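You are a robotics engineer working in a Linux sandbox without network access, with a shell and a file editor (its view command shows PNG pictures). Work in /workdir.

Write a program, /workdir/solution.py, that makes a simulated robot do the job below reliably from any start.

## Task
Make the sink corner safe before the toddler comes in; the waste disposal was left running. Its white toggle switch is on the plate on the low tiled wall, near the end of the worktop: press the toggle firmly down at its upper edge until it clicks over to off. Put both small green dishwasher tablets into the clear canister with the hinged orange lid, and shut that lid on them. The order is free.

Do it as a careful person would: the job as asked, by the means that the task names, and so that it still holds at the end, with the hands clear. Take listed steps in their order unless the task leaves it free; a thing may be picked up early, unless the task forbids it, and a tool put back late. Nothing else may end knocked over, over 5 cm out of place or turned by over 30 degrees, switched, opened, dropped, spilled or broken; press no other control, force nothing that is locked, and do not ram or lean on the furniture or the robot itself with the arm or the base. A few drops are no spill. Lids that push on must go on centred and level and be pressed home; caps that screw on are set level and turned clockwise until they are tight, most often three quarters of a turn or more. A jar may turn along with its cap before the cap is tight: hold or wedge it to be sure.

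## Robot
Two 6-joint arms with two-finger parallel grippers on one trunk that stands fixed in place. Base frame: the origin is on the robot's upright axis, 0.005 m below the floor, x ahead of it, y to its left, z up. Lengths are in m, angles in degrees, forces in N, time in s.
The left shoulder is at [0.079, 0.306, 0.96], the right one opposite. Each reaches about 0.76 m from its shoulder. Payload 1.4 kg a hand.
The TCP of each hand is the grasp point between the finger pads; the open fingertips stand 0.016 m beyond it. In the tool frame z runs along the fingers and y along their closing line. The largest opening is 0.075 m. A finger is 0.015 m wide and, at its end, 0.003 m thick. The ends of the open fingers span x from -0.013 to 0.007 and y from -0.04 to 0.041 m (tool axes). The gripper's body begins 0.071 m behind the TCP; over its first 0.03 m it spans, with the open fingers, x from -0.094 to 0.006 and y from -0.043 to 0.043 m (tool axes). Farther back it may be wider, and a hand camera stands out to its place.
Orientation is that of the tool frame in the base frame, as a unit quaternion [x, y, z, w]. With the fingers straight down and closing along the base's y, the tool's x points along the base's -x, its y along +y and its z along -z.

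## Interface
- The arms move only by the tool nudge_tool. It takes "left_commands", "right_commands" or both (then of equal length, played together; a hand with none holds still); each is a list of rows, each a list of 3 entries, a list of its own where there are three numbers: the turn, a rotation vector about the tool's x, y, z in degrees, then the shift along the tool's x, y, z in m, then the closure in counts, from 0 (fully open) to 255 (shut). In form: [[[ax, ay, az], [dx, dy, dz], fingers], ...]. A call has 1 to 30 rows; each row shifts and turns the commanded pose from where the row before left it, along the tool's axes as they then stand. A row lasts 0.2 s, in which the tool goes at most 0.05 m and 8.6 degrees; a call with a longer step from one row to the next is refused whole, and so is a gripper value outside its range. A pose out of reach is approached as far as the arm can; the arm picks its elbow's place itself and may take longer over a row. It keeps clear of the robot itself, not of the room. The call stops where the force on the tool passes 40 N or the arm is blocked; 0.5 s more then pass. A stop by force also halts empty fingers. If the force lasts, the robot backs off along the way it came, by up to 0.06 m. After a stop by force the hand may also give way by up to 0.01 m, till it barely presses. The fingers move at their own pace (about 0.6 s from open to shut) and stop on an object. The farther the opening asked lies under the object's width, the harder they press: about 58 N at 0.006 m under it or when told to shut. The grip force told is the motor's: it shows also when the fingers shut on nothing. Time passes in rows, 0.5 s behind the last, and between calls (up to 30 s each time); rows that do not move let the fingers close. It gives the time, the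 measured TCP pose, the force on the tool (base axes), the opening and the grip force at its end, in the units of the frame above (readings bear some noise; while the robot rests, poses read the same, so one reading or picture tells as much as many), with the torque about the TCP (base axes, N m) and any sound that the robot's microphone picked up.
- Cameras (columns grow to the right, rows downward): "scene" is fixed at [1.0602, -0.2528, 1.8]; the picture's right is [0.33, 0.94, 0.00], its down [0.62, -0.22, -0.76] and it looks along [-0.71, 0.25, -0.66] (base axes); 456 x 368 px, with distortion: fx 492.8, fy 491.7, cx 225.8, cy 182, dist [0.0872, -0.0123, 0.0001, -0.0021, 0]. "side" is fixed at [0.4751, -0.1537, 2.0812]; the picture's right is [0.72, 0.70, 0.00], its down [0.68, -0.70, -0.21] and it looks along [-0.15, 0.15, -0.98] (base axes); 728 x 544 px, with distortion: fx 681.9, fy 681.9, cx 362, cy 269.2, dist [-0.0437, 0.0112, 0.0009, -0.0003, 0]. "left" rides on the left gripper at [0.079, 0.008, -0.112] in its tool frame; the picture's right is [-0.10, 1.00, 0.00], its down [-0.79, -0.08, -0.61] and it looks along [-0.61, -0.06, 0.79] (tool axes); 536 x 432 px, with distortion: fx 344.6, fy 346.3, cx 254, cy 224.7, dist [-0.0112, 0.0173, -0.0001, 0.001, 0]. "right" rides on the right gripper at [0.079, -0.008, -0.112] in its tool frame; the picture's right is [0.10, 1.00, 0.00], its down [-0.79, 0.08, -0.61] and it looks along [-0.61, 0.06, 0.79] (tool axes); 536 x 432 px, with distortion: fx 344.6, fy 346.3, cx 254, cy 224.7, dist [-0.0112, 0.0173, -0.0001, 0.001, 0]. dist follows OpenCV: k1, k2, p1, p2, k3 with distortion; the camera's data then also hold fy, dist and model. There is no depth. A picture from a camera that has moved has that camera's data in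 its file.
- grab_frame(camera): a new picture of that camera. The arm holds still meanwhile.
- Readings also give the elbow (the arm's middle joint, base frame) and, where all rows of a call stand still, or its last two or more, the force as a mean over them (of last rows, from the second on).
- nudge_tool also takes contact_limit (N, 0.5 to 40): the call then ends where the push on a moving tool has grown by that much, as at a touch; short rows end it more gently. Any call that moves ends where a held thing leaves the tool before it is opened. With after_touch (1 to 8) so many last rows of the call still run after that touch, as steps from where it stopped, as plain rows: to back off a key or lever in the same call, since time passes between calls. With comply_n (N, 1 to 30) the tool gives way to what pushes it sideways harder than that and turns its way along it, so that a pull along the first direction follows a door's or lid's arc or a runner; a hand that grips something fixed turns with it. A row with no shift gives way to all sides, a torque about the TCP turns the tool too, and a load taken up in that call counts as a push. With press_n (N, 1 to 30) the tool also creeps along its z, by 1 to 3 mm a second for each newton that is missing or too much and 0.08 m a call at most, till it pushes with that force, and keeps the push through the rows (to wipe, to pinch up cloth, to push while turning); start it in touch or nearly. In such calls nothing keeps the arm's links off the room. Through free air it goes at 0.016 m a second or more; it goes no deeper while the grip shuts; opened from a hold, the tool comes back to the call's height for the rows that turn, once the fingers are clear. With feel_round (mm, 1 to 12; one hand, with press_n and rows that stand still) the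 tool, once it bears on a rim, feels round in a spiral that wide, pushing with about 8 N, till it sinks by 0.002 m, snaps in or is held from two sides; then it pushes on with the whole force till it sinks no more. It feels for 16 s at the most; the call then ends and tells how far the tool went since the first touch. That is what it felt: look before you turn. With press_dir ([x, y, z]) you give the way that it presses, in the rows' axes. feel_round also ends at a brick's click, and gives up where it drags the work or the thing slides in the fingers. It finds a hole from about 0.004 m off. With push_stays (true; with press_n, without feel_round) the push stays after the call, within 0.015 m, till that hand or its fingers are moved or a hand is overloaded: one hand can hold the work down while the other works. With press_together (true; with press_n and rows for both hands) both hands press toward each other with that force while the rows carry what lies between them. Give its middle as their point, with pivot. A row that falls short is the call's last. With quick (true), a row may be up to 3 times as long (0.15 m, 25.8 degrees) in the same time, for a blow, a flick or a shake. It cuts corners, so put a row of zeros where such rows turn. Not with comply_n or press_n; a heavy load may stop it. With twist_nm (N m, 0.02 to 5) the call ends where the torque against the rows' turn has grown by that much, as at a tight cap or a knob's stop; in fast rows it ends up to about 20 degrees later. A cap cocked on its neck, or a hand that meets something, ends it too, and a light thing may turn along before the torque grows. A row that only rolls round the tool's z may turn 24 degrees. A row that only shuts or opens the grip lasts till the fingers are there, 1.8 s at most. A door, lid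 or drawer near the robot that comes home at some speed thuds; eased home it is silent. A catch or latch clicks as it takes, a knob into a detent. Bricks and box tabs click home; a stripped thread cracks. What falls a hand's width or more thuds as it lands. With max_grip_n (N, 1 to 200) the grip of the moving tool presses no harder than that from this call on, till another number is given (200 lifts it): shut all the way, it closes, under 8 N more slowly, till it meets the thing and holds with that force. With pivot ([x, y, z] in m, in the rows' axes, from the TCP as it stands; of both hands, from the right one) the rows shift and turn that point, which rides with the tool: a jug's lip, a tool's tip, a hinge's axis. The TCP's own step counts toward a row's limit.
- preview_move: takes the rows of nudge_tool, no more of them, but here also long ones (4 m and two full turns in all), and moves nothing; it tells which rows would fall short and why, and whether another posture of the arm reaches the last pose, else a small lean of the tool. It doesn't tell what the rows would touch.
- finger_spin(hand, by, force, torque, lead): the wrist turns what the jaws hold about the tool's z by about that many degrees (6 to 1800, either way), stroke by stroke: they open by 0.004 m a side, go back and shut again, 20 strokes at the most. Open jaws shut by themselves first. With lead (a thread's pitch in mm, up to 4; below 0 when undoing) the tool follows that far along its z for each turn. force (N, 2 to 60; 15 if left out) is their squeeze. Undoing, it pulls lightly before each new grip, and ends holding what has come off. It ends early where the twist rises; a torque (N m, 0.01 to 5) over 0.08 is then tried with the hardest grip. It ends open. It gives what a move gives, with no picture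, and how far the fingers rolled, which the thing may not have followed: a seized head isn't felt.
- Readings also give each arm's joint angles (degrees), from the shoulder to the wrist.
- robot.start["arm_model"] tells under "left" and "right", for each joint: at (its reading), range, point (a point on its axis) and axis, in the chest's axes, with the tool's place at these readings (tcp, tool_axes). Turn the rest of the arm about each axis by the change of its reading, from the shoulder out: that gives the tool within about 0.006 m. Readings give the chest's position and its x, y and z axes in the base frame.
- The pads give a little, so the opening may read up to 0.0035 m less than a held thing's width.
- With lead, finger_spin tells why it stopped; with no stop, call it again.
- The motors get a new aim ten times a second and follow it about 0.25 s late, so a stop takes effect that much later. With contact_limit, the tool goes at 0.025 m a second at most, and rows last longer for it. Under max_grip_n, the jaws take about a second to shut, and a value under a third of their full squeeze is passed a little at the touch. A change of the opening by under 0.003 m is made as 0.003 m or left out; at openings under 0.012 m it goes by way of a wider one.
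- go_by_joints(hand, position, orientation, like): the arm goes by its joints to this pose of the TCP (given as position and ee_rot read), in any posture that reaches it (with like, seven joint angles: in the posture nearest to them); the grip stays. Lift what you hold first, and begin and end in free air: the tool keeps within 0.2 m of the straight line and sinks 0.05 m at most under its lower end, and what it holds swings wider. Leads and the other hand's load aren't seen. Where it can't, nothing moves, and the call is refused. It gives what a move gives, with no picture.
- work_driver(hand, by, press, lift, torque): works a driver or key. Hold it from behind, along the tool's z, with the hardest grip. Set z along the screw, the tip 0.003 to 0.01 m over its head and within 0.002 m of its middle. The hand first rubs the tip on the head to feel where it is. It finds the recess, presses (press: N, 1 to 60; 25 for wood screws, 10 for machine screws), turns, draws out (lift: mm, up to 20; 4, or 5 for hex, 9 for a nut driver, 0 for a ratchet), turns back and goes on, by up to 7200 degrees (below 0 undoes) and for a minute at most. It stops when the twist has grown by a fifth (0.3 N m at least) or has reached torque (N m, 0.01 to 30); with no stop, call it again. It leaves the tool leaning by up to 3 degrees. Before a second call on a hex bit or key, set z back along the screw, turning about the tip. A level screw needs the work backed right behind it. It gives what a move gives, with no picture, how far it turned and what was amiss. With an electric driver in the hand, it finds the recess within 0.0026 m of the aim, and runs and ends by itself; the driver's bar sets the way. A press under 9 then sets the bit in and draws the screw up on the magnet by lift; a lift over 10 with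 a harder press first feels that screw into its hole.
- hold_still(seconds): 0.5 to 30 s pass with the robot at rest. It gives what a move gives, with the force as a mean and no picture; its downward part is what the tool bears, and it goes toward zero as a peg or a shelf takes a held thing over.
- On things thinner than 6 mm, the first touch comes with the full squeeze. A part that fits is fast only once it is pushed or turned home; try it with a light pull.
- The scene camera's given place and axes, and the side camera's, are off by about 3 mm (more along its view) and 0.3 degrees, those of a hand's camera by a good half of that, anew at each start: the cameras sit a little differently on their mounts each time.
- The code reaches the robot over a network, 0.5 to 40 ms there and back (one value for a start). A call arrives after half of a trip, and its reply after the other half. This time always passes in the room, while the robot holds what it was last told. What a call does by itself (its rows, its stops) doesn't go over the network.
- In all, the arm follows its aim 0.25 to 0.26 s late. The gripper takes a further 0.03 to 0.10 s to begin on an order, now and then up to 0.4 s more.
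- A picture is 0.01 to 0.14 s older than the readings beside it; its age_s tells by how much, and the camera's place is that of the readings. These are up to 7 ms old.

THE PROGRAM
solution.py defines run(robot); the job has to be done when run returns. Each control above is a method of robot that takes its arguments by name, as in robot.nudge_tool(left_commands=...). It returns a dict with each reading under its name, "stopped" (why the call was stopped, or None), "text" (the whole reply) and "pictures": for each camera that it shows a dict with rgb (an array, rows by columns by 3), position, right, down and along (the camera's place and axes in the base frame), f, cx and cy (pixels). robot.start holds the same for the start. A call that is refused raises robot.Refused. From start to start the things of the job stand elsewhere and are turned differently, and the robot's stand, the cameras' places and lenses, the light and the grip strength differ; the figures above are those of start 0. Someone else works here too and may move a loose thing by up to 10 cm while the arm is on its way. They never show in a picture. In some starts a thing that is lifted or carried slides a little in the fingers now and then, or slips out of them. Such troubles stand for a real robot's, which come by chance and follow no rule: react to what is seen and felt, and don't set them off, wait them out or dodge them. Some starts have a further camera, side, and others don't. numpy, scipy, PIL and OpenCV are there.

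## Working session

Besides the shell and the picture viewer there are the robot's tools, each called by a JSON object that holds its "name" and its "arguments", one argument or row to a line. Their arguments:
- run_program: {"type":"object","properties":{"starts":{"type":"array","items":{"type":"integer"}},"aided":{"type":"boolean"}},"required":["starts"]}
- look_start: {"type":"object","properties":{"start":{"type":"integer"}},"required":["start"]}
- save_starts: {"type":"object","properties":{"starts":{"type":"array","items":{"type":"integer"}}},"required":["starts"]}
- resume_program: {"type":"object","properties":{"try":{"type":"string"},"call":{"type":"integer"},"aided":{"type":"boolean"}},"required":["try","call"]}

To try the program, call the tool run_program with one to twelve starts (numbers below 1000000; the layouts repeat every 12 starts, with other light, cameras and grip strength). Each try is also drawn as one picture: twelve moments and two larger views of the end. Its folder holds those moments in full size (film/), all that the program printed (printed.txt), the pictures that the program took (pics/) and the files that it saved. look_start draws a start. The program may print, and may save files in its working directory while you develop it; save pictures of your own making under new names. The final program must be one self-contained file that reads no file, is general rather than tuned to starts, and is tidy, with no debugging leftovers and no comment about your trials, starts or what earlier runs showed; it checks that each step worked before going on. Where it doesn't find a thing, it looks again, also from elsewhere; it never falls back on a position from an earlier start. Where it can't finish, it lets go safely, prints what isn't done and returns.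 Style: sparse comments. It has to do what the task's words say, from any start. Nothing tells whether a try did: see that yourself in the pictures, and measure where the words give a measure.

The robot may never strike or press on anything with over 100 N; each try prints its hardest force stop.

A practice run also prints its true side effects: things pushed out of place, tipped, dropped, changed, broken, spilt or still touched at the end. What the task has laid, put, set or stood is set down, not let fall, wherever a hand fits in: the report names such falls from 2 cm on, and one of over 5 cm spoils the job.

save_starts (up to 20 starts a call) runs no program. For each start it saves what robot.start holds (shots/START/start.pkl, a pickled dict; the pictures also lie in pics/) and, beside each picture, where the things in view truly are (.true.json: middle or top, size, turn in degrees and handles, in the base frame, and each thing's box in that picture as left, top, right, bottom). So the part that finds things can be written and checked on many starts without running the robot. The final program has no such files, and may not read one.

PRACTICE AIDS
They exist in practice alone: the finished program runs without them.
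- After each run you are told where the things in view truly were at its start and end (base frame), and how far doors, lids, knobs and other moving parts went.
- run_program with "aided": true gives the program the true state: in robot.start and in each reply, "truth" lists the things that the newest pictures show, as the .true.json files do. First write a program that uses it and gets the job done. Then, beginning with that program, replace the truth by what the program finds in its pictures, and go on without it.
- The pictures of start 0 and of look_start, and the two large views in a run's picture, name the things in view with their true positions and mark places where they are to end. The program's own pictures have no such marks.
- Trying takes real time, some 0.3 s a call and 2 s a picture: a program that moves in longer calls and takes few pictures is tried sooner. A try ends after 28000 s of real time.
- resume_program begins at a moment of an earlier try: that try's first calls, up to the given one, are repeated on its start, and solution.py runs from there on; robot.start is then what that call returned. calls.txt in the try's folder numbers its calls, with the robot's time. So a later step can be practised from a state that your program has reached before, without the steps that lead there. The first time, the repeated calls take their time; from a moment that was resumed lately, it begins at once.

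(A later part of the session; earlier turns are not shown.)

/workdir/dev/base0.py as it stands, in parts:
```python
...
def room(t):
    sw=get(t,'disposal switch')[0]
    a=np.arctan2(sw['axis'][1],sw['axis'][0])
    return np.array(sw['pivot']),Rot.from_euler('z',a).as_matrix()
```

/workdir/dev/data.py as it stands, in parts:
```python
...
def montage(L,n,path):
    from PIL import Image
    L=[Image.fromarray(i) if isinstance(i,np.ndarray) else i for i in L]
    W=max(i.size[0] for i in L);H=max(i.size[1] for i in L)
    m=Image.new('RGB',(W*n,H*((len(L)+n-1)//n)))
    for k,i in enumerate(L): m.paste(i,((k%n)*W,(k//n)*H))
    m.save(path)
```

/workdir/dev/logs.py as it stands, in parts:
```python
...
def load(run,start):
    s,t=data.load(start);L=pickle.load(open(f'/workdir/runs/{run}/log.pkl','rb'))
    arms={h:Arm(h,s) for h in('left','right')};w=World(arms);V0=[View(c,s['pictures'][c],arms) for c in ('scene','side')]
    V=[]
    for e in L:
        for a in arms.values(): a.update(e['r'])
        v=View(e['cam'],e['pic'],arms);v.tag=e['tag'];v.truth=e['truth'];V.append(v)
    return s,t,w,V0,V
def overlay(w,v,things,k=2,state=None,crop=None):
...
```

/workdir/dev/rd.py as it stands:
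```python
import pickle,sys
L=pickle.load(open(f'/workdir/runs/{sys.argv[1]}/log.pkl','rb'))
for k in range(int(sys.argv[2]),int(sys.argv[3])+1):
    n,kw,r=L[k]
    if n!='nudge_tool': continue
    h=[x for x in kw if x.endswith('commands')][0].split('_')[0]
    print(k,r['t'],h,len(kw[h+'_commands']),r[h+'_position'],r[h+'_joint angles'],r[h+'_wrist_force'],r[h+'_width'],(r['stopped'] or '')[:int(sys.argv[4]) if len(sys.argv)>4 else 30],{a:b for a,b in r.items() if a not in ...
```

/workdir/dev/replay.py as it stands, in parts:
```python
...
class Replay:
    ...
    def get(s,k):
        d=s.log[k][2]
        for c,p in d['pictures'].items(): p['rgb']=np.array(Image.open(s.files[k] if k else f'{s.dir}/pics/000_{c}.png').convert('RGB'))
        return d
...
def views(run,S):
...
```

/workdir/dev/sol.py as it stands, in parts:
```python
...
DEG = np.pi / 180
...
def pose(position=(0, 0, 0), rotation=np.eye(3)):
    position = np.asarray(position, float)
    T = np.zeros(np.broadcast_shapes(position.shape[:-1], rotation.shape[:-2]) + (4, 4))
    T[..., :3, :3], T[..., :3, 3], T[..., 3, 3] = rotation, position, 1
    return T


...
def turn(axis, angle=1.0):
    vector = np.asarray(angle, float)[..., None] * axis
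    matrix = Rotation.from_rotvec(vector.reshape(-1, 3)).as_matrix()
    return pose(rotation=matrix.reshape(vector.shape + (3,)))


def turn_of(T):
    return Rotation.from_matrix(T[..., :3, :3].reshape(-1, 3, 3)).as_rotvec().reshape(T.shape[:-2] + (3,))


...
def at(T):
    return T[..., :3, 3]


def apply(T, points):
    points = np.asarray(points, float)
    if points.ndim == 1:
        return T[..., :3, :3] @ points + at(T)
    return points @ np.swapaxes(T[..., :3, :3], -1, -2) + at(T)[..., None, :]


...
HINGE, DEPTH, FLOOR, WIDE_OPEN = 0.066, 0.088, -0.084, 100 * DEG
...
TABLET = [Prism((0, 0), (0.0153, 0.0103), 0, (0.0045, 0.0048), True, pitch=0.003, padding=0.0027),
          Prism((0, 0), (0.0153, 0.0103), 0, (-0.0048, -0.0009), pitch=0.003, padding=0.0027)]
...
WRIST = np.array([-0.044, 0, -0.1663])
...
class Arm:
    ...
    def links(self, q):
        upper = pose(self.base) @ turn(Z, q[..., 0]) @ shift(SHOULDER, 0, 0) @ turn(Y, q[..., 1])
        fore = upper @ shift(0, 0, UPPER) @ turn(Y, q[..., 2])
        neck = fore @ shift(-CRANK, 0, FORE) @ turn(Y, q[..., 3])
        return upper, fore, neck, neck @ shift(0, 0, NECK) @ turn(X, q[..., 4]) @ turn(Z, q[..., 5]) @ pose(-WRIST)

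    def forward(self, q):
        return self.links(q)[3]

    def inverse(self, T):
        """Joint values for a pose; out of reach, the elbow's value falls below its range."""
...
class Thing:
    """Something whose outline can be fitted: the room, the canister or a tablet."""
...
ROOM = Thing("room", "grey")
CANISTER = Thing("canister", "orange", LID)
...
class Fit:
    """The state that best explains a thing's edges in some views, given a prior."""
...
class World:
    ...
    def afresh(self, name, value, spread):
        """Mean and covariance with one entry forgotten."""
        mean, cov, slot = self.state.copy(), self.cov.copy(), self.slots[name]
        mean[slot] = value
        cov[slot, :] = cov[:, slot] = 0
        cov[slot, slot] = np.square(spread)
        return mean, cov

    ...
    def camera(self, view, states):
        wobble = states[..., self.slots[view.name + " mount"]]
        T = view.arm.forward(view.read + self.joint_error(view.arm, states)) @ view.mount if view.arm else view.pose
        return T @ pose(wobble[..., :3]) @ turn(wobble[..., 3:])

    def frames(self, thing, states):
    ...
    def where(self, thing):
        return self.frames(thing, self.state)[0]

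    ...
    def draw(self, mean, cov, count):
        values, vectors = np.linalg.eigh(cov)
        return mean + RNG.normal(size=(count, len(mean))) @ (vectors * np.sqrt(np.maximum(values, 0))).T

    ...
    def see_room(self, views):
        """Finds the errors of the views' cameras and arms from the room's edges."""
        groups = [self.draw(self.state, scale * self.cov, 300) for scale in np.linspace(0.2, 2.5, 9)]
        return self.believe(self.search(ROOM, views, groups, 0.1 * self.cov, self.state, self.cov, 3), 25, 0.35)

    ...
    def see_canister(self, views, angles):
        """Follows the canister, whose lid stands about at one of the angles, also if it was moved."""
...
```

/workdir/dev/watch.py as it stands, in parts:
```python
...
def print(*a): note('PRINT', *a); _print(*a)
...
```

{"name": "run_program", "arguments": {
  "starts": [19,5,0],
  "aided": true
}}

```text
start 19: the program ran to its end; ended at 263 s after 148 calls; force stops 0; side effects: none; picture: runs/010_start19/film.png
truly, at the start (base frame, m): disposal switch middle [0.796, 0.061, 1.04], turned to 40.0 degrees (shut 0.0, open 40.0); dishwasher tablet middle [0.574, 0.57, 0.928], turned 166.0 degrees; vacuum canister middle [0.543, 0.253, 0.97], turned -108.0 degrees; dishwasher tablet middle [0.448, 0.426, 0.928], turned -74.0 degrees; vacuum canister lid middle [0.626, 0.225, 1.079], turned to 100.0 degrees (shut 0.0, open 100.0); dishwasher start button middle [0.357, 0.358, 0.797], slid to -0.0 (shut 0.0, open 0.002); tea box middle [0.55, -0.618, 0.876], turned -131.0 degrees; cocoa tin middle [0.594, -0.588, 1.031], turned -104.0 degrees; dishwasher program dial middle [0.537, 0.57, 0.803], turned to 0.0 degrees (shut 0.0, open 240.0); crumb tin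 middle [0.52, -0.66, 1.031], turned -148.0 degrees; drying mat middle [0.601, 0.288, 0.924], its own corners [[0.802, 0.368, 0.926], [0.649, 0.487, 0.926], [0.412, 0.234, 0.924], [0.548, 0.092, 0.924]], 94% lying open; gelatin box middle [0.467, -0.708, 0.876], turned -131.0 degrees
truly, at the end (base frame, m): disposal switch middle [0.796, 0.061, 1.04], turned to 40.0 degrees (shut 0.0, open 40.0); dishwasher tablet middle [0.574, 0.57, 0.928], turned 166.0 degrees; vacuum canister middle [0.543, 0.253, 0.97], turned -108.0 degrees; dishwasher tablet middle [0.448, 0.426, 0.928], turned -74.0 degrees; vacuum canister lid middle [0.626, 0.225, 1.079], turned to 100.0 degrees (shut 0.0, open 100.0); drying mat middle [0.601, 0.288, 0.924], its own corners [[0.802, 0.368, 0.926], [0.649, 0.487, 0.926], [0.412, 0.234, 0.924], [0.548, 0.092, 0.924]], 94% lying open; vacuum canister pump middle [0.695, 0.203, 1.053], slid to -0.0 (shut 0.0, open 0.03); cocoa tin middle [0.594, -0.588, 1.031], turned -104.0 degrees; pacifier middle [0.714, 0.378, 0.944], turned 144.0 degrees; crumb tin middle [0.52, -0.66, 1.031], turned -148.0 degrees; tea box middle [0.55, -0.618, 0.876], turned -131.0 degrees; dishwasher program dial middle [0.537, 0.57, 0.803], turned to 0.0 degrees (shut 0.0, open 240.0)
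truly, parts that move: disposal switch turns from 0 (shut) to 40 (open) degrees: 40 at the start, 40 to 40 on the way, 40 at the end; vacuum canister lid turns from 0 (shut) to 100 (open) degrees: 100 at the start, 100 to 100 on the way, 100 at the end; dishwasher start button slides from 0 (shut) to 2 (open) mm: -0 at the start, -0 to -0 on the way, -0 at the end; dishwasher program dial turns from 0 (shut) to 240 (open) degrees: 0 at the start, 0 to 0 on the way, 0 at the end; vacuum canister pump slides from 0 (shut) to 30 (open) mm: -0 at the start, -0 to -0 on the way, -0 at the end; vacuum canister release button slides from 0 (shut) to 4 (open) mm: -0 at the start, -0 to -0 on the way, -0 at the end; vacuum indicator peg slides from 0 (shut) to 10 (open) mm: -0 at the start, -0 to -0 on the way, -0 at the end

start 5: the program ran to its end; ended at 235 s after 145 calls; force stops 0; side effects: none; picture: runs/010_start5/film.png
truly, at the start (base frame, m): disposal switch middle [0.551, -0.308, 1.038], turned to 40.0 degrees (shut 0.0, open 40.0); dishwasher tablet middle [0.654, 0.191, 0.927], turned 33.0 degrees; vacuum canister middle [0.551, -0.094, 0.968], turned 82.0 degrees; dishwasher tablet middle [0.571, 0.15, 0.927], turned 12.0 degrees; vacuum canister lid middle [0.463, -0.085, 1.077], turned to 100.0 degrees (shut 0.0, open 100.0); dishwasher start button middle [0.415, 0.204, 0.795], slid to -0.0 (shut 0.0, open 0.002); vacuum canister pump middle [0.392, -0.074, 1.05], slid to -0.0 (shut 0.0, open 0.03); vacuum indicator peg middle [0.443, -0.119, 1.103], slid to -0.0 (shut 0.0, open 0.01); dishwasher program dial middle [0.69, 0.246, 0.801], turned to 0.0 degrees (shut 0.0, open 240.0); vacuum canister release button middle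 [0.455, -0.048, 1.106], slid to -0.0 (shut 0.0, open 0.004); drying mat middle [0.559, -0.012, 0.922], its own corners [[0.75, -0.1, 0.925], [0.74, 0.094, 0.924], [0.364, 0.066, 0.922], [0.403, -0.132, 0.923]], 97% lying open; pacifier middle [0.699, -0.028, 0.942], turned 92.0 degrees
truly, at the end (base frame, m): disposal switch middle [0.551, -0.308, 1.038], turned to 40.0 degrees (shut 0.0, open 40.0); dishwasher tablet middle [0.654, 0.191, 0.927], turned 33.0 degrees; vacuum canister middle [0.551, -0.094, 0.968], turned 82.0 degrees; dishwasher tablet middle [0.571, 0.15, 0.927], turned 12.0 degrees; vacuum canister lid middle [0.463, -0.085, 1.077], turned to 100.0 degrees (shut 0.0, open 100.0); vacuum indicator peg middle [0.443, -0.119, 1.103], slid to -0.0 (shut 0.0, open 0.01); vacuum canister pump middle [0.392, -0.074, 1.05], slid to -0.0 (shut 0.0, open 0.03); vacuum canister release button middle [0.455, -0.048, 1.106], slid to -0.0 (shut 0.0, open 0.004); shelf riser middle [0.497, -0.484, 1.234], turned 97.0 degrees; pill bottle middle [0.48, -0.443, 1.369], turned 112.0 degrees; medicine basket middle [0.497, -0.484, 1.396], turned 97.0 degrees; drying mat middle [0.559, -0.012, 0.922], its own corners [[0.75, -0.1, 0.925], [0.74, 0.094, 0.924], [0.364, 0.066, 0.922], [0.403, -0.132, 0.923]], 97% lying open; pill bottle middle [0.525, -0.438, 1.377], turned 118.0 degrees; pill bottle middle [0.482, -0.49, 1.387], turned 97.0 degrees; travel tumbler middle [0.638, -0.487, 1.229], turned 97.0 degrees; pill bottle cap middle [0.48, -0.443, 1.407], turned 112.0 degrees
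truly, parts that move: disposal switch turns from 0 (shut) to 40 (open) degrees: 40 at the start, 40 to 40 on the way, 40 at the end; vacuum canister lid turns from 0 (shut) to 100 (open) degrees: 100 at the start, 100 to 100 on the way, 100 at the end; dishwasher start button slides from 0 (shut) to 2 (open) mm: -0 at the start, -0 to -0 on the way, -0 at the end; vacuum canister pump slides from 0 (shut) to 30 (open) mm: -0 at the start, -0 to -0 on the way, -0 at the end; vacuum indicator peg slides from 0 (shut) to 10 (open) mm: -0 at the start, -0 to -0 on the way, -0 at the end; dishwasher program dial turns from 0 (shut) to 240 (open) degrees: 0 at the start, 0 to 0 on the way, 0 at the end; vacuum canister release button slides from 0 (shut) to 4 (open) mm: -0 at the start, -0 to -0 on the way, -0 at the end

start 0: the program crashed; ended at 171 s after 82 calls; force stops 0; side effects: none; picture: runs/010_start0/film.png
truly, at the start (base frame, m): disposal switch middle [0.476, -0.261, 1.039], turned to 40.0 degrees (shut 0.0, open 40.0); dishwasher tablet middle [0.588, 0.18, 0.928], turned 57.0 degrees; vacuum canister middle [0.454, 0.03, 0.969], turned 20.0 degrees; dishwasher tablet middle [0.514, 0.233, 0.928], turned -48.0 degrees; vacuum canister lid middle [0.424, 0.112, 1.078], turned to 100.0 degrees (shut 0.0, open 100.0); dishwasher start button middle [0.398, 0.263, 0.796], slid to -0.0 (shut 0.0, open 0.002); vacuum canister pump middle [0.399, 0.18, 1.053], slid to -0.0 (shut 0.0, open 0.03); drying mat middle [0.51, 0.042, 0.923], its own corners [[0.692, -0.073, 0.925], [0.701, 0.127, 0.925], [0.337, 0.144, 0.923], [0.325, -0.045, 0.924]], 97% lying open
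truly, at the end (base frame, m): disposal switch middle [0.476, -0.261, 1.039], turned to 40.0 degrees (shut 0.0, open 40.0); dishwasher tablet middle [0.588, 0.18, 0.928], turned 57.0 degrees; vacuum canister middle [0.454, 0.03, 0.969], turned 20.0 degrees; dishwasher tablet middle [0.514, 0.233, 0.928], turned -48.0 degrees; vacuum canister lid middle [0.424, 0.112, 1.078], turned to 100.0 degrees (shut 0.0, open 100.0); vacuum canister pump middle [0.399, 0.18, 1.053], slid to -0.0 (shut 0.0, open 0.03); drying mat middle [0.51, 0.042, 0.923], its own corners [[0.692, -0.073, 0.925], [0.701, 0.127, 0.925], [0.337, 0.144, 0.923], [0.325, -0.045, 0.924]], 97% lying open; pacifier middle [0.652, 0.012, 0.945], turned 92.0 degrees; bottle nipple middle [0.68, -0.172, 0.948], turned 91.0 degrees; shelf riser middle [0.403, -0.429, 1.235], turned 91.0 degrees; pill bottle middle [0.39, -0.387, 1.37], turned 106.0 degrees; plastic cup middle [0.775, -0.08, 1.016], turned 91.0 degrees; pill bottle middle [0.436, -0.387, 1.378], turned 112.0 degrees; travel tumbler middle [0.543, -0.448, 1.23], turned 91.0 degrees; medicine basket middle [0.403, -0.429, 1.397], turned 91.0 degrees; pill bottle cap middle [0.39, -0.387, 1.408], turned 106.0 degrees
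truly, parts that move: disposal switch turns from 0 (shut) to 40 (open) degrees: 40 at the start, 40 to 40 on the way, 40 at the end; vacuum canister lid turns from 0 (shut) to 100 (open) degrees: 100 at the start, 100 to 100 on the way, 100 at the end; dishwasher start button slides from 0 (shut) to 2 (open) mm: -0 at the start, -0 to -0 on the way, -0 at the end; vacuum canister pump slides from 0 (shut) to 30 (open) mm: -0 at the start, -0 to -0 on the way, -0 at the end
no free way for the right arm
Traceback (most recent call last):
  File "solution.py", line 1583, in run
    job.look(arm, (0, 0, -0.04), (-0.6, 1, 0.8), 0.38)
    ~~~~~~~~^^^^^^^^^^^^^^^^^^^^^^^^^^^^^^^^^^^^^^^^^^
  File "solution.py", line 1318, in look
    self.go(arm, plan.path[0])
    ~~~~~~~^^^^^^^^^^^^^^^^^^^
  File "solution.py", line 1310, in go
    self.travel(arm, arm.inverse(T))
    ~~~~~~~~~~~^^^^^^^^^^^^^^^^^^^^^
  File "solution.py", line 1248, in travel
    path = Route(self.world, arm, posture, max(arm.width, arm.opening)).find()
  File "solution.py", line 867, in find
    raise Trouble(f"no room for the {self.arm.name} arm where it is to go")
<run_path>.Trouble: no room for the left arm where it is to go
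```

```bash
cd /workdir/dev && export OMP_NUM_THREADS=1 OPENBLAS_NUM_THREADS=1 && cat > t_play.py <<'E'
from logs import *
import replay,sol,sys,copy
def one(run):
    w,V0,V=replay.views(run,sol);s,t=data.load(int(run.split('start')[1]));o,R,yaw=data.room(t)
    w.state,w.cov=w.afresh('room',np.r_[o,yaw*DEG],[.0005,.0005,.0005,.004]);w.see_room(V0);w.see_canister(V0,[WIDE_OPEN])
    out=[]
    for v in V:
        if not v.arm: continue
        sl=w.slots[v.name+' play'];w.state,w.cov=w.afresh(v.name+' play',0,np.ones(6)*.6*DEG)
        ok=w.see_room([v])
        m,c=w.afresh(v.name+' mount',w[v.name+' mount'],[.02]*3+[.05]*3)
        f=Fit(w,ROOM,[v],w.state,m,c)
        f2=Fit(w,CANISTER,[v],f.state,f.state,f.cov)
        if f2.share>.4 and f2.support>8: f.state,f.cov=f2.state,f2.cov
        S=w.draw(f.state,f.cov,2000);rel=inv(w.frames(ROOM,S)[0])@w.camera(v,S);r0=inv(w.frames(ROOM,f.state)[0])@w.camera(v,f.state);d=inv(r0)@rel
        out.append(dict(k=v.k,name=v.name,read=v.read,mount=v.mount,rel=r0,cov=np.cov(np.c_[at(d),turn_of(d)].T),ok=ok,share=f.share,sup=f.support,arm=v.arm,room=w.where(ROOM)))
    pickle.dump(out,open(f'play_{run}.pkl','wb'))
from multiprocessing import Pool
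Pool(2).map(one,['010_start19','010_start5','010_start0'])
E
time python3 t_play.py; cat > t_play2.py <<'E'
from logs import *
for run in ['010_start19','010_start5','010_start0']:
    O=pickle.load(open(f'play_{run}.pkl','rb'))[4:]
    for n in ('left','right'):
        P=[o for o in O if o['name']==n]
        if not P: continue
        print(run,n,P[0]['read']/DEG);a=P[0]['arm']
        E=[(a.inverse(O[-1]['room']@o['rel']@inv(o['mount']))-o['read'])/DEG for o in P]
        for j in range(6):
            A,B=P[2*j:2*j+2];T=O[-1]['room']
            d=[turn_of(T@o['rel']@inv(a.forward(o['read'])@o['mount'])) for o in (A,B)]
            ax=turn_of(a.forward(A['read']+1e-3*np.eye(6)[j])@inv(a.forward(A['read'])))/1e-3
            print('  ',j,'rot diff %.2f'%((d[0]-d[1])@ax/DEG),'joint diff',E[2*j]-E[2*j+1],'read diff',(A['read']-B['read'])/DEG)
E
python3 t_play2.py
```

```text
010_start19 left [-15.8  33.4  28.2  70.3   8.2 -34.4]
   0 rot diff 0.08 joint diff [ 0.17  1.31 -1.88  1.09  0.02  0.1 ] read diff [ 0.3 -2.1  4.8 -2.7 -0.1 -0.1]
   1 rot diff -0.10 joint diff [-0.04 -0.05  0.09 -0.14  0.01  0.01] read diff [ 0.1  0.9 -0.1  0.4  0.1  0.1]
   2 rot diff -0.19 joint diff [ 0.09  1.11 -2.92  1.44  0.01 -0.  ] read diff [-0.1  0.7 -1.3  0.8  0.1  0.1]
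   3 rot diff 0.10 joint diff [-0.08 -1.22  1.65 -0.59  0.04 -0.1 ] read diff [ 0.1  0.5 -1.9  1.2  0.   0.1]
   4 rot diff -0.05 joint diff [-0.14  1.07 -2.67  1.36 -0.08 -0.11] read diff [ 0.1  0.2 -1.6  0.5  1.  -0.1]
   5 rot diff 0.12 joint diff [-0.07  0.09 -0.28  0.04 -0.11  0.05] read diff [ 0.1 -0.4  1.9 -0.7  0.1  0.4]
010_start19 right [34.3 48.1 24.  55.4 13.1 73.7]
   0 rot diff 0.35 joint diff [ 0.22  0.06 -0.21  0.12 -0.13 -0.06] read diff [ 0.5  0.4 -0.6  0.4  0.2  0.1]
   1 rot diff 0.07 joint diff [-0.07 -0.62  1.45 -0.77  0.03 -0.03] read diff [ 0.1 -0.5  3.7 -1.8  0.1  0. ]
   2 rot diff 0.04 joint diff [ 0.03 -0.34  0.69 -0.3  -0.01  0.04] read diff [-0.1  1.5 -3.2  2.  -0.2  0.1]
   3 rot diff 0.04 joint diff [-0.01  0.19 -0.35  0.2  -0.04 -0.03] read diff [ 0.   0.2 -0.3  0.7  0.   0.1]
   4 rot diff 0.09 joint diff [-0.07 -0.16  0.24 -0.03  0.04 -0.06] read diff [ 0.   0.2 -0.6  0.6  0.5 -0.1]
   5 rot diff 0.08 joint diff [-0.03  0.2  -0.42  0.29 -0.09  0.07] read diff [-0.1  0.4  0.   0.  -0.2  0.4]
010_start5 left [-40.5  21.5  45.5  68.5  19.4 -23. ]
   0 rot diff 0.36 joint diff [ 0.32 -0.22  0.32 -0.16 -0.01 -0.03] read diff [ 0.4 -0.2  0.2 -0.2 -0.1 -0.1]
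   1 rot diff 0.13 joint diff [-0.17  0.13 -0.14  0.08 -0.2  -0.15] read diff [ 0.1  1.5  0.1  0.1 -0.2  0. ]
   2 rot diff 0.01 joint diff [-0.01  0.03 -0.06  0.03 -0.   -0.  ] read diff [0.  0.  0.6 0.2 0.  0. ]
   3 rot diff 0.26 joint diff [-0.01 -0.    0.05  0.22  0.01  0.03] read diff [ 0.   0.1 -0.4  1.1  0.   0. ]
   4 rot diff 0.06 joint diff [ 0.12 -0.08  0.17 -0.04  0.14  0.03] read diff [-0.1  0.   0.3 -0.2  0.2  0. ]
   5 rot diff 0.10 joint diff [-0.06 -0.07  0.17 -0.08 -0.1   0.07] read diff [ 0.   0.1 -0.3  0.2  0.1  0.7]
010_start5 right [16.7 -1.9 72.9 76.1 19.  80.9]
   0 rot diff 0.37 joint diff [0.41 0.04 0.03 0.01 0.07 0.  ] read diff [ 0.7  0.   0.   0.   0.2 -0.2]
   1 rot diff 0.03 joint diff [-0.1   0.09 -0.02 -0.05 -0.09 -0.01] read diff [-0.1  1.1  0.1  0.1 -0.1 -0.1]
   2 rot diff 0.12 joint diff [-0.18  0.    0.1  -0.01 -0.08 -0.11] read diff [ 0.   0.   0.2  0.3 -0.1  0.1]
   3 rot diff 0.06 joint diff [-0.13 -0.09  0.16 -0.04 -0.09 -0.07] read diff [ 0.1  0.   0.1  0.5 -0.1  0.1]
   4 rot diff 0.03 joint diff [-0.19  0.04 -0.1   0.03 -0.07 -0.03] read diff [ 0.2 -0.1  0.1  0.   0.5 -0.1]
   5 rot diff 0.37 joint diff [-0.13 -0.   -0.18  0.39 -0.08  0.32] read diff [ 0.1 -0.1  0.1 -0.2  0.1  0.7]
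010_start0 right [ 44.6 -17.4  96.9  75.9  39.7 106.7]
   0 rot diff 0.35 joint diff [ 0.22 -0.07  0.1  -0.14 -0.03 -0.17] read diff [ 0.4 -0.1  0.3 -0.2  0.2 -0.3]
   1 rot diff 0.05 joint diff [ 0.06  0.12 -0.13  0.07  0.    0.02] read diff [-0.3  0.5  0.   0.1 -0.1 -0.2]
   2 rot diff -0.01 joint diff [ 0.07 -0.04  0.09 -0.13  0.03 -0.09] read diff [0.  0.2 0.4 0.2 0.  0.2]
   3 rot diff 0.04 joint diff [ 0.38  0.3  -0.43  0.43  0.01  0.41] read diff [ 0.2 -0.3  0.2  0.1  0.1  0.2]
   4 rot diff 0.27 joint diff [-0.07 -0.01  0.15 -0.14  0.24 -0.1 ] read diff [ 0.2  0.  -0.1  0.3  1.1  0.6]
   5 rot diff 0.23 joint diff [-0.02 -0.06  0.08 -0.01 -0.05  0.22] read diff [0.1 0.1 0.  0.2 0.  0.6]
real	0m33.411s
user	0m52.918s
sys	0m1.970s
```

```bash
cd /workdir/dev && export OMP_NUM_THREADS=1 OPENBLAS_NUM_THREADS=1 && python3 rd.py 009_start19 49 64; python3 - <<'E'
from logs import *
L=pickle.load(open('/workdir/runs/009_start19/log.pkl','rb'))
for k in (53,60,64,73,78): print(k,{a:b for a,b in L[k][2]['pictures']['left'].items() if a in('position','along','age_s')},[x for x in L[k][2] if x not in ('truth',)])
E
```

```text
49 124.4 left 3 [0.5377, 0.5847, 1.0028] [-36.3, 50.2, 0.0, 32.6, 65.1, 62.1, -38.6] [-6.6, -5.2, -2.0] 0.0554  {}
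50 125.4 left 2 [0.5363, 0.586, 0.9975] [-36.5, 50.6, 0.0, 33.0, 65.0, 62.1, -38.7] [0.5, 0.2, 2.0] 0.0554  {}
54 130.4 left 11 [0.5672, 0.5801, 0.962] [-34.1, 57.1, 0.0, 29.3, 61.4, 62.7, -36.7] [-0.3, 0.3, 0.5] 0.0554  {}
55 131.3 left 2 [0.5709, 0.5786, 0.9593] [-33.8, 59.7, 0.0, 24.8, 63.6, 63.0, -36.2] [-4.1, -3.2, -0.9] 0.0554  {}
56 132.2 left 2 [0.5702, 0.5785, 0.9551] [-33.8, 59.7, 0.0, 25.6, 63.3, 63.0, -36.3] [1.7, 2.1, 0.3] 0.0554  {}
57 133.4 left 2 [0.5703, 0.5786, 0.9581] [-33.7, 59.4, 0.0, 25.5, 63.3, 63.4, -36.2] [7.2, 6.3, 1.6] 0.0554  {}
58 134.3 left 2 [0.5703, 0.5795, 0.9594] [-33.8, 59.2, 0.0, 25.8, 63.0, 63.3, -36.1] [2.5, 1.8, 1.0] 0.0554  {}
59 135.2 left 2 [0.5703, 0.5793, 0.9591] [-33.7, 59.2, 0.0, 25.8, 63.0, 63.3, -36.1] [-0.6, -0.7, -1.0] 0.0554  {}
61 138.9 left 11 [0.5564, 0.5732, 0.9955] [-34.0, 57.7, 0.0, 19.9, 70.2, 63.5, -35.7] [3.0, 2.4, 0.5] 0.0554  {}
53 {'position': array([0.41, 0.62, 1.03]), 'along': array([ 0.95, -0.22, -0.2 ]), 'age_s': 0.087} ['stopped', 'text', 'taken', 'pictures']
60 {'position': array([0.44, 0.61, 0.99]), 'along': array([ 0.95, -0.23, -0.2 ]), 'age_s': 0.107} ['stopped', 'text', 'taken', 'pictures']
64 {'position': array([0.43, 0.6 , 1.03]), 'along': array([ 0.96, -0.22, -0.2 ]), 'age_s': 0.092} ['stopped', 'text', 'taken', 'pictures']
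73 {'position': array([0.42, 0.61, 1.03]), 'along': array([ 0.95, -0.25, -0.17]), 'age_s': 0.092} ['stopped', 'text', 'taken', 'pictures']
78 {'position': array([0.44, 0.61, 0.99]), 'along': array([ 0.96, -0.23, -0.17]), 'age_s': 0.1} ['stopped', 'text', 'taken', 'pictures']
```

```bash
cd /workdir/dev && export OMP_NUM_THREADS=1 OPENBLAS_NUM_THREADS=1 && cat ../runs/009_start19/pics/0{78,97}_left.json; echo; python3 rd.py 009_start19 76 85; cat > t_play3.py <<'E'
from logs import *
from scipy.optimize import least_squares
def torques(a,q):
    U,F,N,T=a.links(q);m=[(apply(U,[0,0,.13]),1.3),(apply(F,[-.05,0,.12]),1.0),(apply(N,[-.03,0,.05]),.85),(apply(T,[-.03,0,-.11]),1.0)]
    ax=U[:3,1];out=[]
    for p,z,k in ((at(U),ax,0),(at(F),ax,1),(at(N),ax,2),(apply(T,WRIST),N[:3,0],3),(apply(T,WRIST),T[:3,2],3)):
        out.append(sum(np.cross(c-p,-9.81*w*Z)@z for c,w in m[k:]))
    return np.r_[0,out]
for run in ['010_start19','010_start5','010_start0']:
    O=pickle.load(open(f'play_{run}.pkl','rb'));room=O[-1]['room']
    for n in ('left','right'):
        P=[o for o in O if o['name']==n];P=P[:4]+P[14:];P=[o for o in P if o['ok'] and o['share']>.5]
        if len(P)<6: continue
        a=P[0]['arm'];Q=np.array([o['read'] for o in P]);G=np.array([torques(a,q) for q in Q]);Wt=[np.linalg.cholesky(inv(o['cov']*.25+np.diag([.0005]*3+[.002]*3)**2)).T for o in P]
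        for name,sg in (('const',1e-6),('sag',1)):
            sd=np.r_[np.ones(6)*.04,[.001,.001,.002,.002,.002,.002],np.array([1,.003,.003,.01,.01,.01])*sg]
            def res(x,raw=False):
                x=x*sd;C=inv(room)@a.forward(Q+x[:6]+G*x[12:18])@np.array([o['mount'] for o in P])@pose(x[6:9])@turn(x[9:12])
                D=inv(np.array([o['rel'] for o in P]))@C;r=np.c_[at(D),turn_of(D)]
                return r if raw else np.r_[np.concatenate([W@e for W,e in zip(Wt,r)]),x/sd]
            s=least_squares(res,np.zeros(18));r=res(s.x,True);x=s.x*sd
            print(run,n,len(P),name,'cost %.0f'%(2*s.cost),'off',x[:6]/DEG,'sag',x[13:]/DEG,'rms',np.sqrt((r**2).mean(0))*np.r_[[1e3]*3,[1/DEG]*3])
E
python3 t_play3.py
```

```text
{"position": [0.4422, 0.6099, 0.9924], "right": [0.2466, 0.9667, 0.0681], "down": [0.1791, -0.1144, 0.9772], "along": [0.9524, -0.2288, -0.2014], "f": 344.6, "cx": 254.0, "cy": 224.7, "fy": 346.3, "dist": [-0.0112, 0.0173, -0.0001, 0.001, 0], "model": "radial", "age_s": 0.107}{"position": [0.4391, 0.608, 0.9899], "right": [0.2476, 0.9665, 0.069], "down": [0.1459, -0.1077, 0.9834], "along": [0.9578, -0.2334, -0.1676], "f": 344.6, "cx": 254.0, "cy": 224.7, "fy": 346.3, "dist": [-0.0112, 0.0173, -0.0001, 0.001, 0], "model": "radial", "age_s": 0.1}
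76 156.2 left 2 [0.5689, 0.5772, 0.9592] [-34.1, 53.3, 0.0, 37.9, 55.2, 61.8, -35.8] [2.7, 1.5, 2.0] 0.0554  {}
77 157.1 left 2 [0.5681, 0.5768, 0.9614] [-34.1, 53.2, 0.0, 37.4, 55.8, 61.8, -35.8] [-6.2, -2.9, -1.5] 0.0554  {}
79 159.8 left 6 [0.5838, 0.5742, 0.9496] [-32.9, 57.2, 0.0, 32.9, 55.5, 62.5, -34.8] [-8.3, -4.1, -1.5] 0.0554  {}
80 160.7 left 2 [0.5834, 0.575, 0.9494] [-33.0, 57.2, 0.0, 33.1, 55.4, 62.6, -34.7] [-4.1, -0.1, 2.1] 0.0554  {}
81 161.7 left 2 [0.5831, 0.5751, 0.949] [-33.0, 57.0, 0.0, 33.4, 55.2, 62.6, -34.5] [-3.9, -0.3, 3.9] 0.0554  {}
82 162.6 left 2 [0.5832, 0.5749, 0.949] [-33.0, 56.9, 0.0, 33.6, 55.1, 62.7, -34.4] [-0.7, 3.1, 5.6] 0.0554  {}
83 163.5 left 2 [0.5834, 0.5746, 0.9489] [-33.0, 57.0, 0.0, 33.6, 55.1, 62.7, -34.4] [-0.4, 2.7, 5.9] 0.0555  {}
84 164.5 left 2 [0.5847, 0.5735, 0.9488] [-32.8, 57.4, 0.0, 32.6, 55.6, 62.6, -34.5] [-8.5, -3.6, 1.8] 0.0554  {}
85 167.2 left 3 [0.591, 0.5692, 0.9495] [-32.2, 57.7, 0.0, 32.4, 54.7, 62.4, -34.5] [-6.7, -3.0, 1.3] 0.0255  {}
010_start19 left 12 const cost 264 off [ 0.96  4.05 -6.36  6.71  0.27  4.84] sag [-0. -0.  0.  0.  0.] rms [1.3  1.4  1.9  0.28 0.26 0.14]
010_start19 left 12 sag cost 240 off [ 0.96  4.86 -7.74  5.22  0.27  4.83] sag [-0.04  0.11  1.37 -0.33  0.54] rms [1.19 1.43 1.61 0.29 0.27 0.14]
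010_start19 right 12 const cost 123 off [-0.37 -1.71  3.55 -2.18 -1.79 -0.07] sag [ 0. -0. -0.  0.  0.] rms [1.99 1.14 1.17 0.2  0.32 0.15]
010_start19 right 12 sag cost 119 off [-0.37 -1.67  3.69 -2.91 -1.74 -0.05] sag [-0.   -0.03  0.56  0.07  0.09] rms [1.97 1.17 1.15 0.19 0.34 0.15]
010_start5 left 12 const cost 229 off [-0.38  1.02 -0.79  0.86 -1.36  2.25] sag [-0. -0.  0. -0.  0.] rms [3.04 3.01 1.46 0.27 0.19 0.2 ]
010_start5 left 12 sag cost 199 off [-0.38  1.88 -2.28  1.26 -1.4   2.26] sag [-0.05  0.14 -0.08 -0.46  0.66] rms [2.86 2.95 1.39 0.28 0.21 0.18]
010_start5 right 12 const cost 74 off [-0.23 -0.17  0.27  0.45 -0.42  1.78] sag [-0.  0. -0.  0.  0.] rms [0.78 1.23 0.92 0.2  0.18 0.18]
010_start5 right 12 sag cost 64 off [-0.27  0.08  0.19  0.64 -0.57  1.78] sag [-0.03  0.01 -0.22 -1.    0.33] rms [0.69 1.05 0.86 0.15 0.18 0.16]
010_start0 right 11 const cost 112 off [-0.03 -0.39  0.36 -0.1  -0.07 -0.01] sag [ 0.  0.  0. -0.  0.] rms [1.01 1.3  1.27 0.21 0.16 0.32]
010_start0 right 11 sag cost 74 off [ 0.3  -0.7  -1.12  0.34  0.27  0.38] sag [ 0.07  0.23 -0.04  0.03 -0.25] rms [1.   1.31 1.43 0.2  0.22 0.21]
```

```bash
cd /workdir/dev && export OMP_NUM_THREADS=1 OPENBLAS_NUM_THREADS=1 && cat > t_60.py <<'E'
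from logs import *
import replay,sol
run='009_start19'
w,V0,V=replay.views(run,sol);s,t=data.load(19);o,R,yaw=data.room(t)
w.state,w.cov=w.afresh('room',np.r_[o,yaw*DEG],[.0005,.0005,.0005,.004]);w.see_room(V0);w.see_canister(V0,[WIDE_OPEN])
w.state[w.slots['left offset']]=np.array([.96,4.05,-6.36,6.71,.27,4.84])*DEG
ims=[]
for v in V:
    if v.k in (53,60,64,73,78):
        tb=min(data.get(v.truth,'dishwasher tablet'),key=lambda t:norm(t['centre']-at(v.pose)))
        sp=apply(inv(w.where(ROOM)),tb['centre']);w.state[w.slots['tablet']]=np.r_[sp,tb['yaw']*DEG-w['room'][3]]
        print(v.k,tb['centre'],sp*1e3,v.read/DEG,at(inv(v.arm.mount)@v.mount)*1e3,turn_of(inv(v.arm.mount)@v.mount)/DEG)
        if v.k!=73: ims.append(overlay(w,v,[ROOM,Thing('tablet','green',TABLET)],1.4))
data.montage(ims,2,'/workdir/pics/a.png')
E
python3 t_60.py
```

```text
53 [0.574, 0.57, 0.928] [ 229.45  517.27 -108.13] [36.5 50.6 33.  65.  27.9 38.7] [-0.21  0.31 -0.13] [0.03 0.09 0.04]
60 [0.574, 0.57, 0.928] [ 229.45  517.27 -108.13] [33.7 59.2 25.8 63.  26.7 36.1] [ 0.14  0.17 -0.72] [0.06 0.14 0.02]
64 [0.574, 0.57, 0.928] [ 229.45  517.27 -108.13] [34.  57.7 19.9 70.2 26.5 35.7] [ 0.05  0.05 -0.44] [0.01 0.14 0.  ]
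73 [0.574, 0.57, 0.928] [ 229.45  517.27 -108.13] [35.7 52.  31.3 64.1 29.4 38.4] [-0.54  0.4  -0.08] [-0.02  0.05  0.01]
78 [0.574, 0.57, 0.928] [ 229.45  517.27 -108.13] [34.1 53.2 37.4 55.8 28.2 35.8] [-0.35 -0.66 -0.15] [ 0.11  0.12 -0.08]
```

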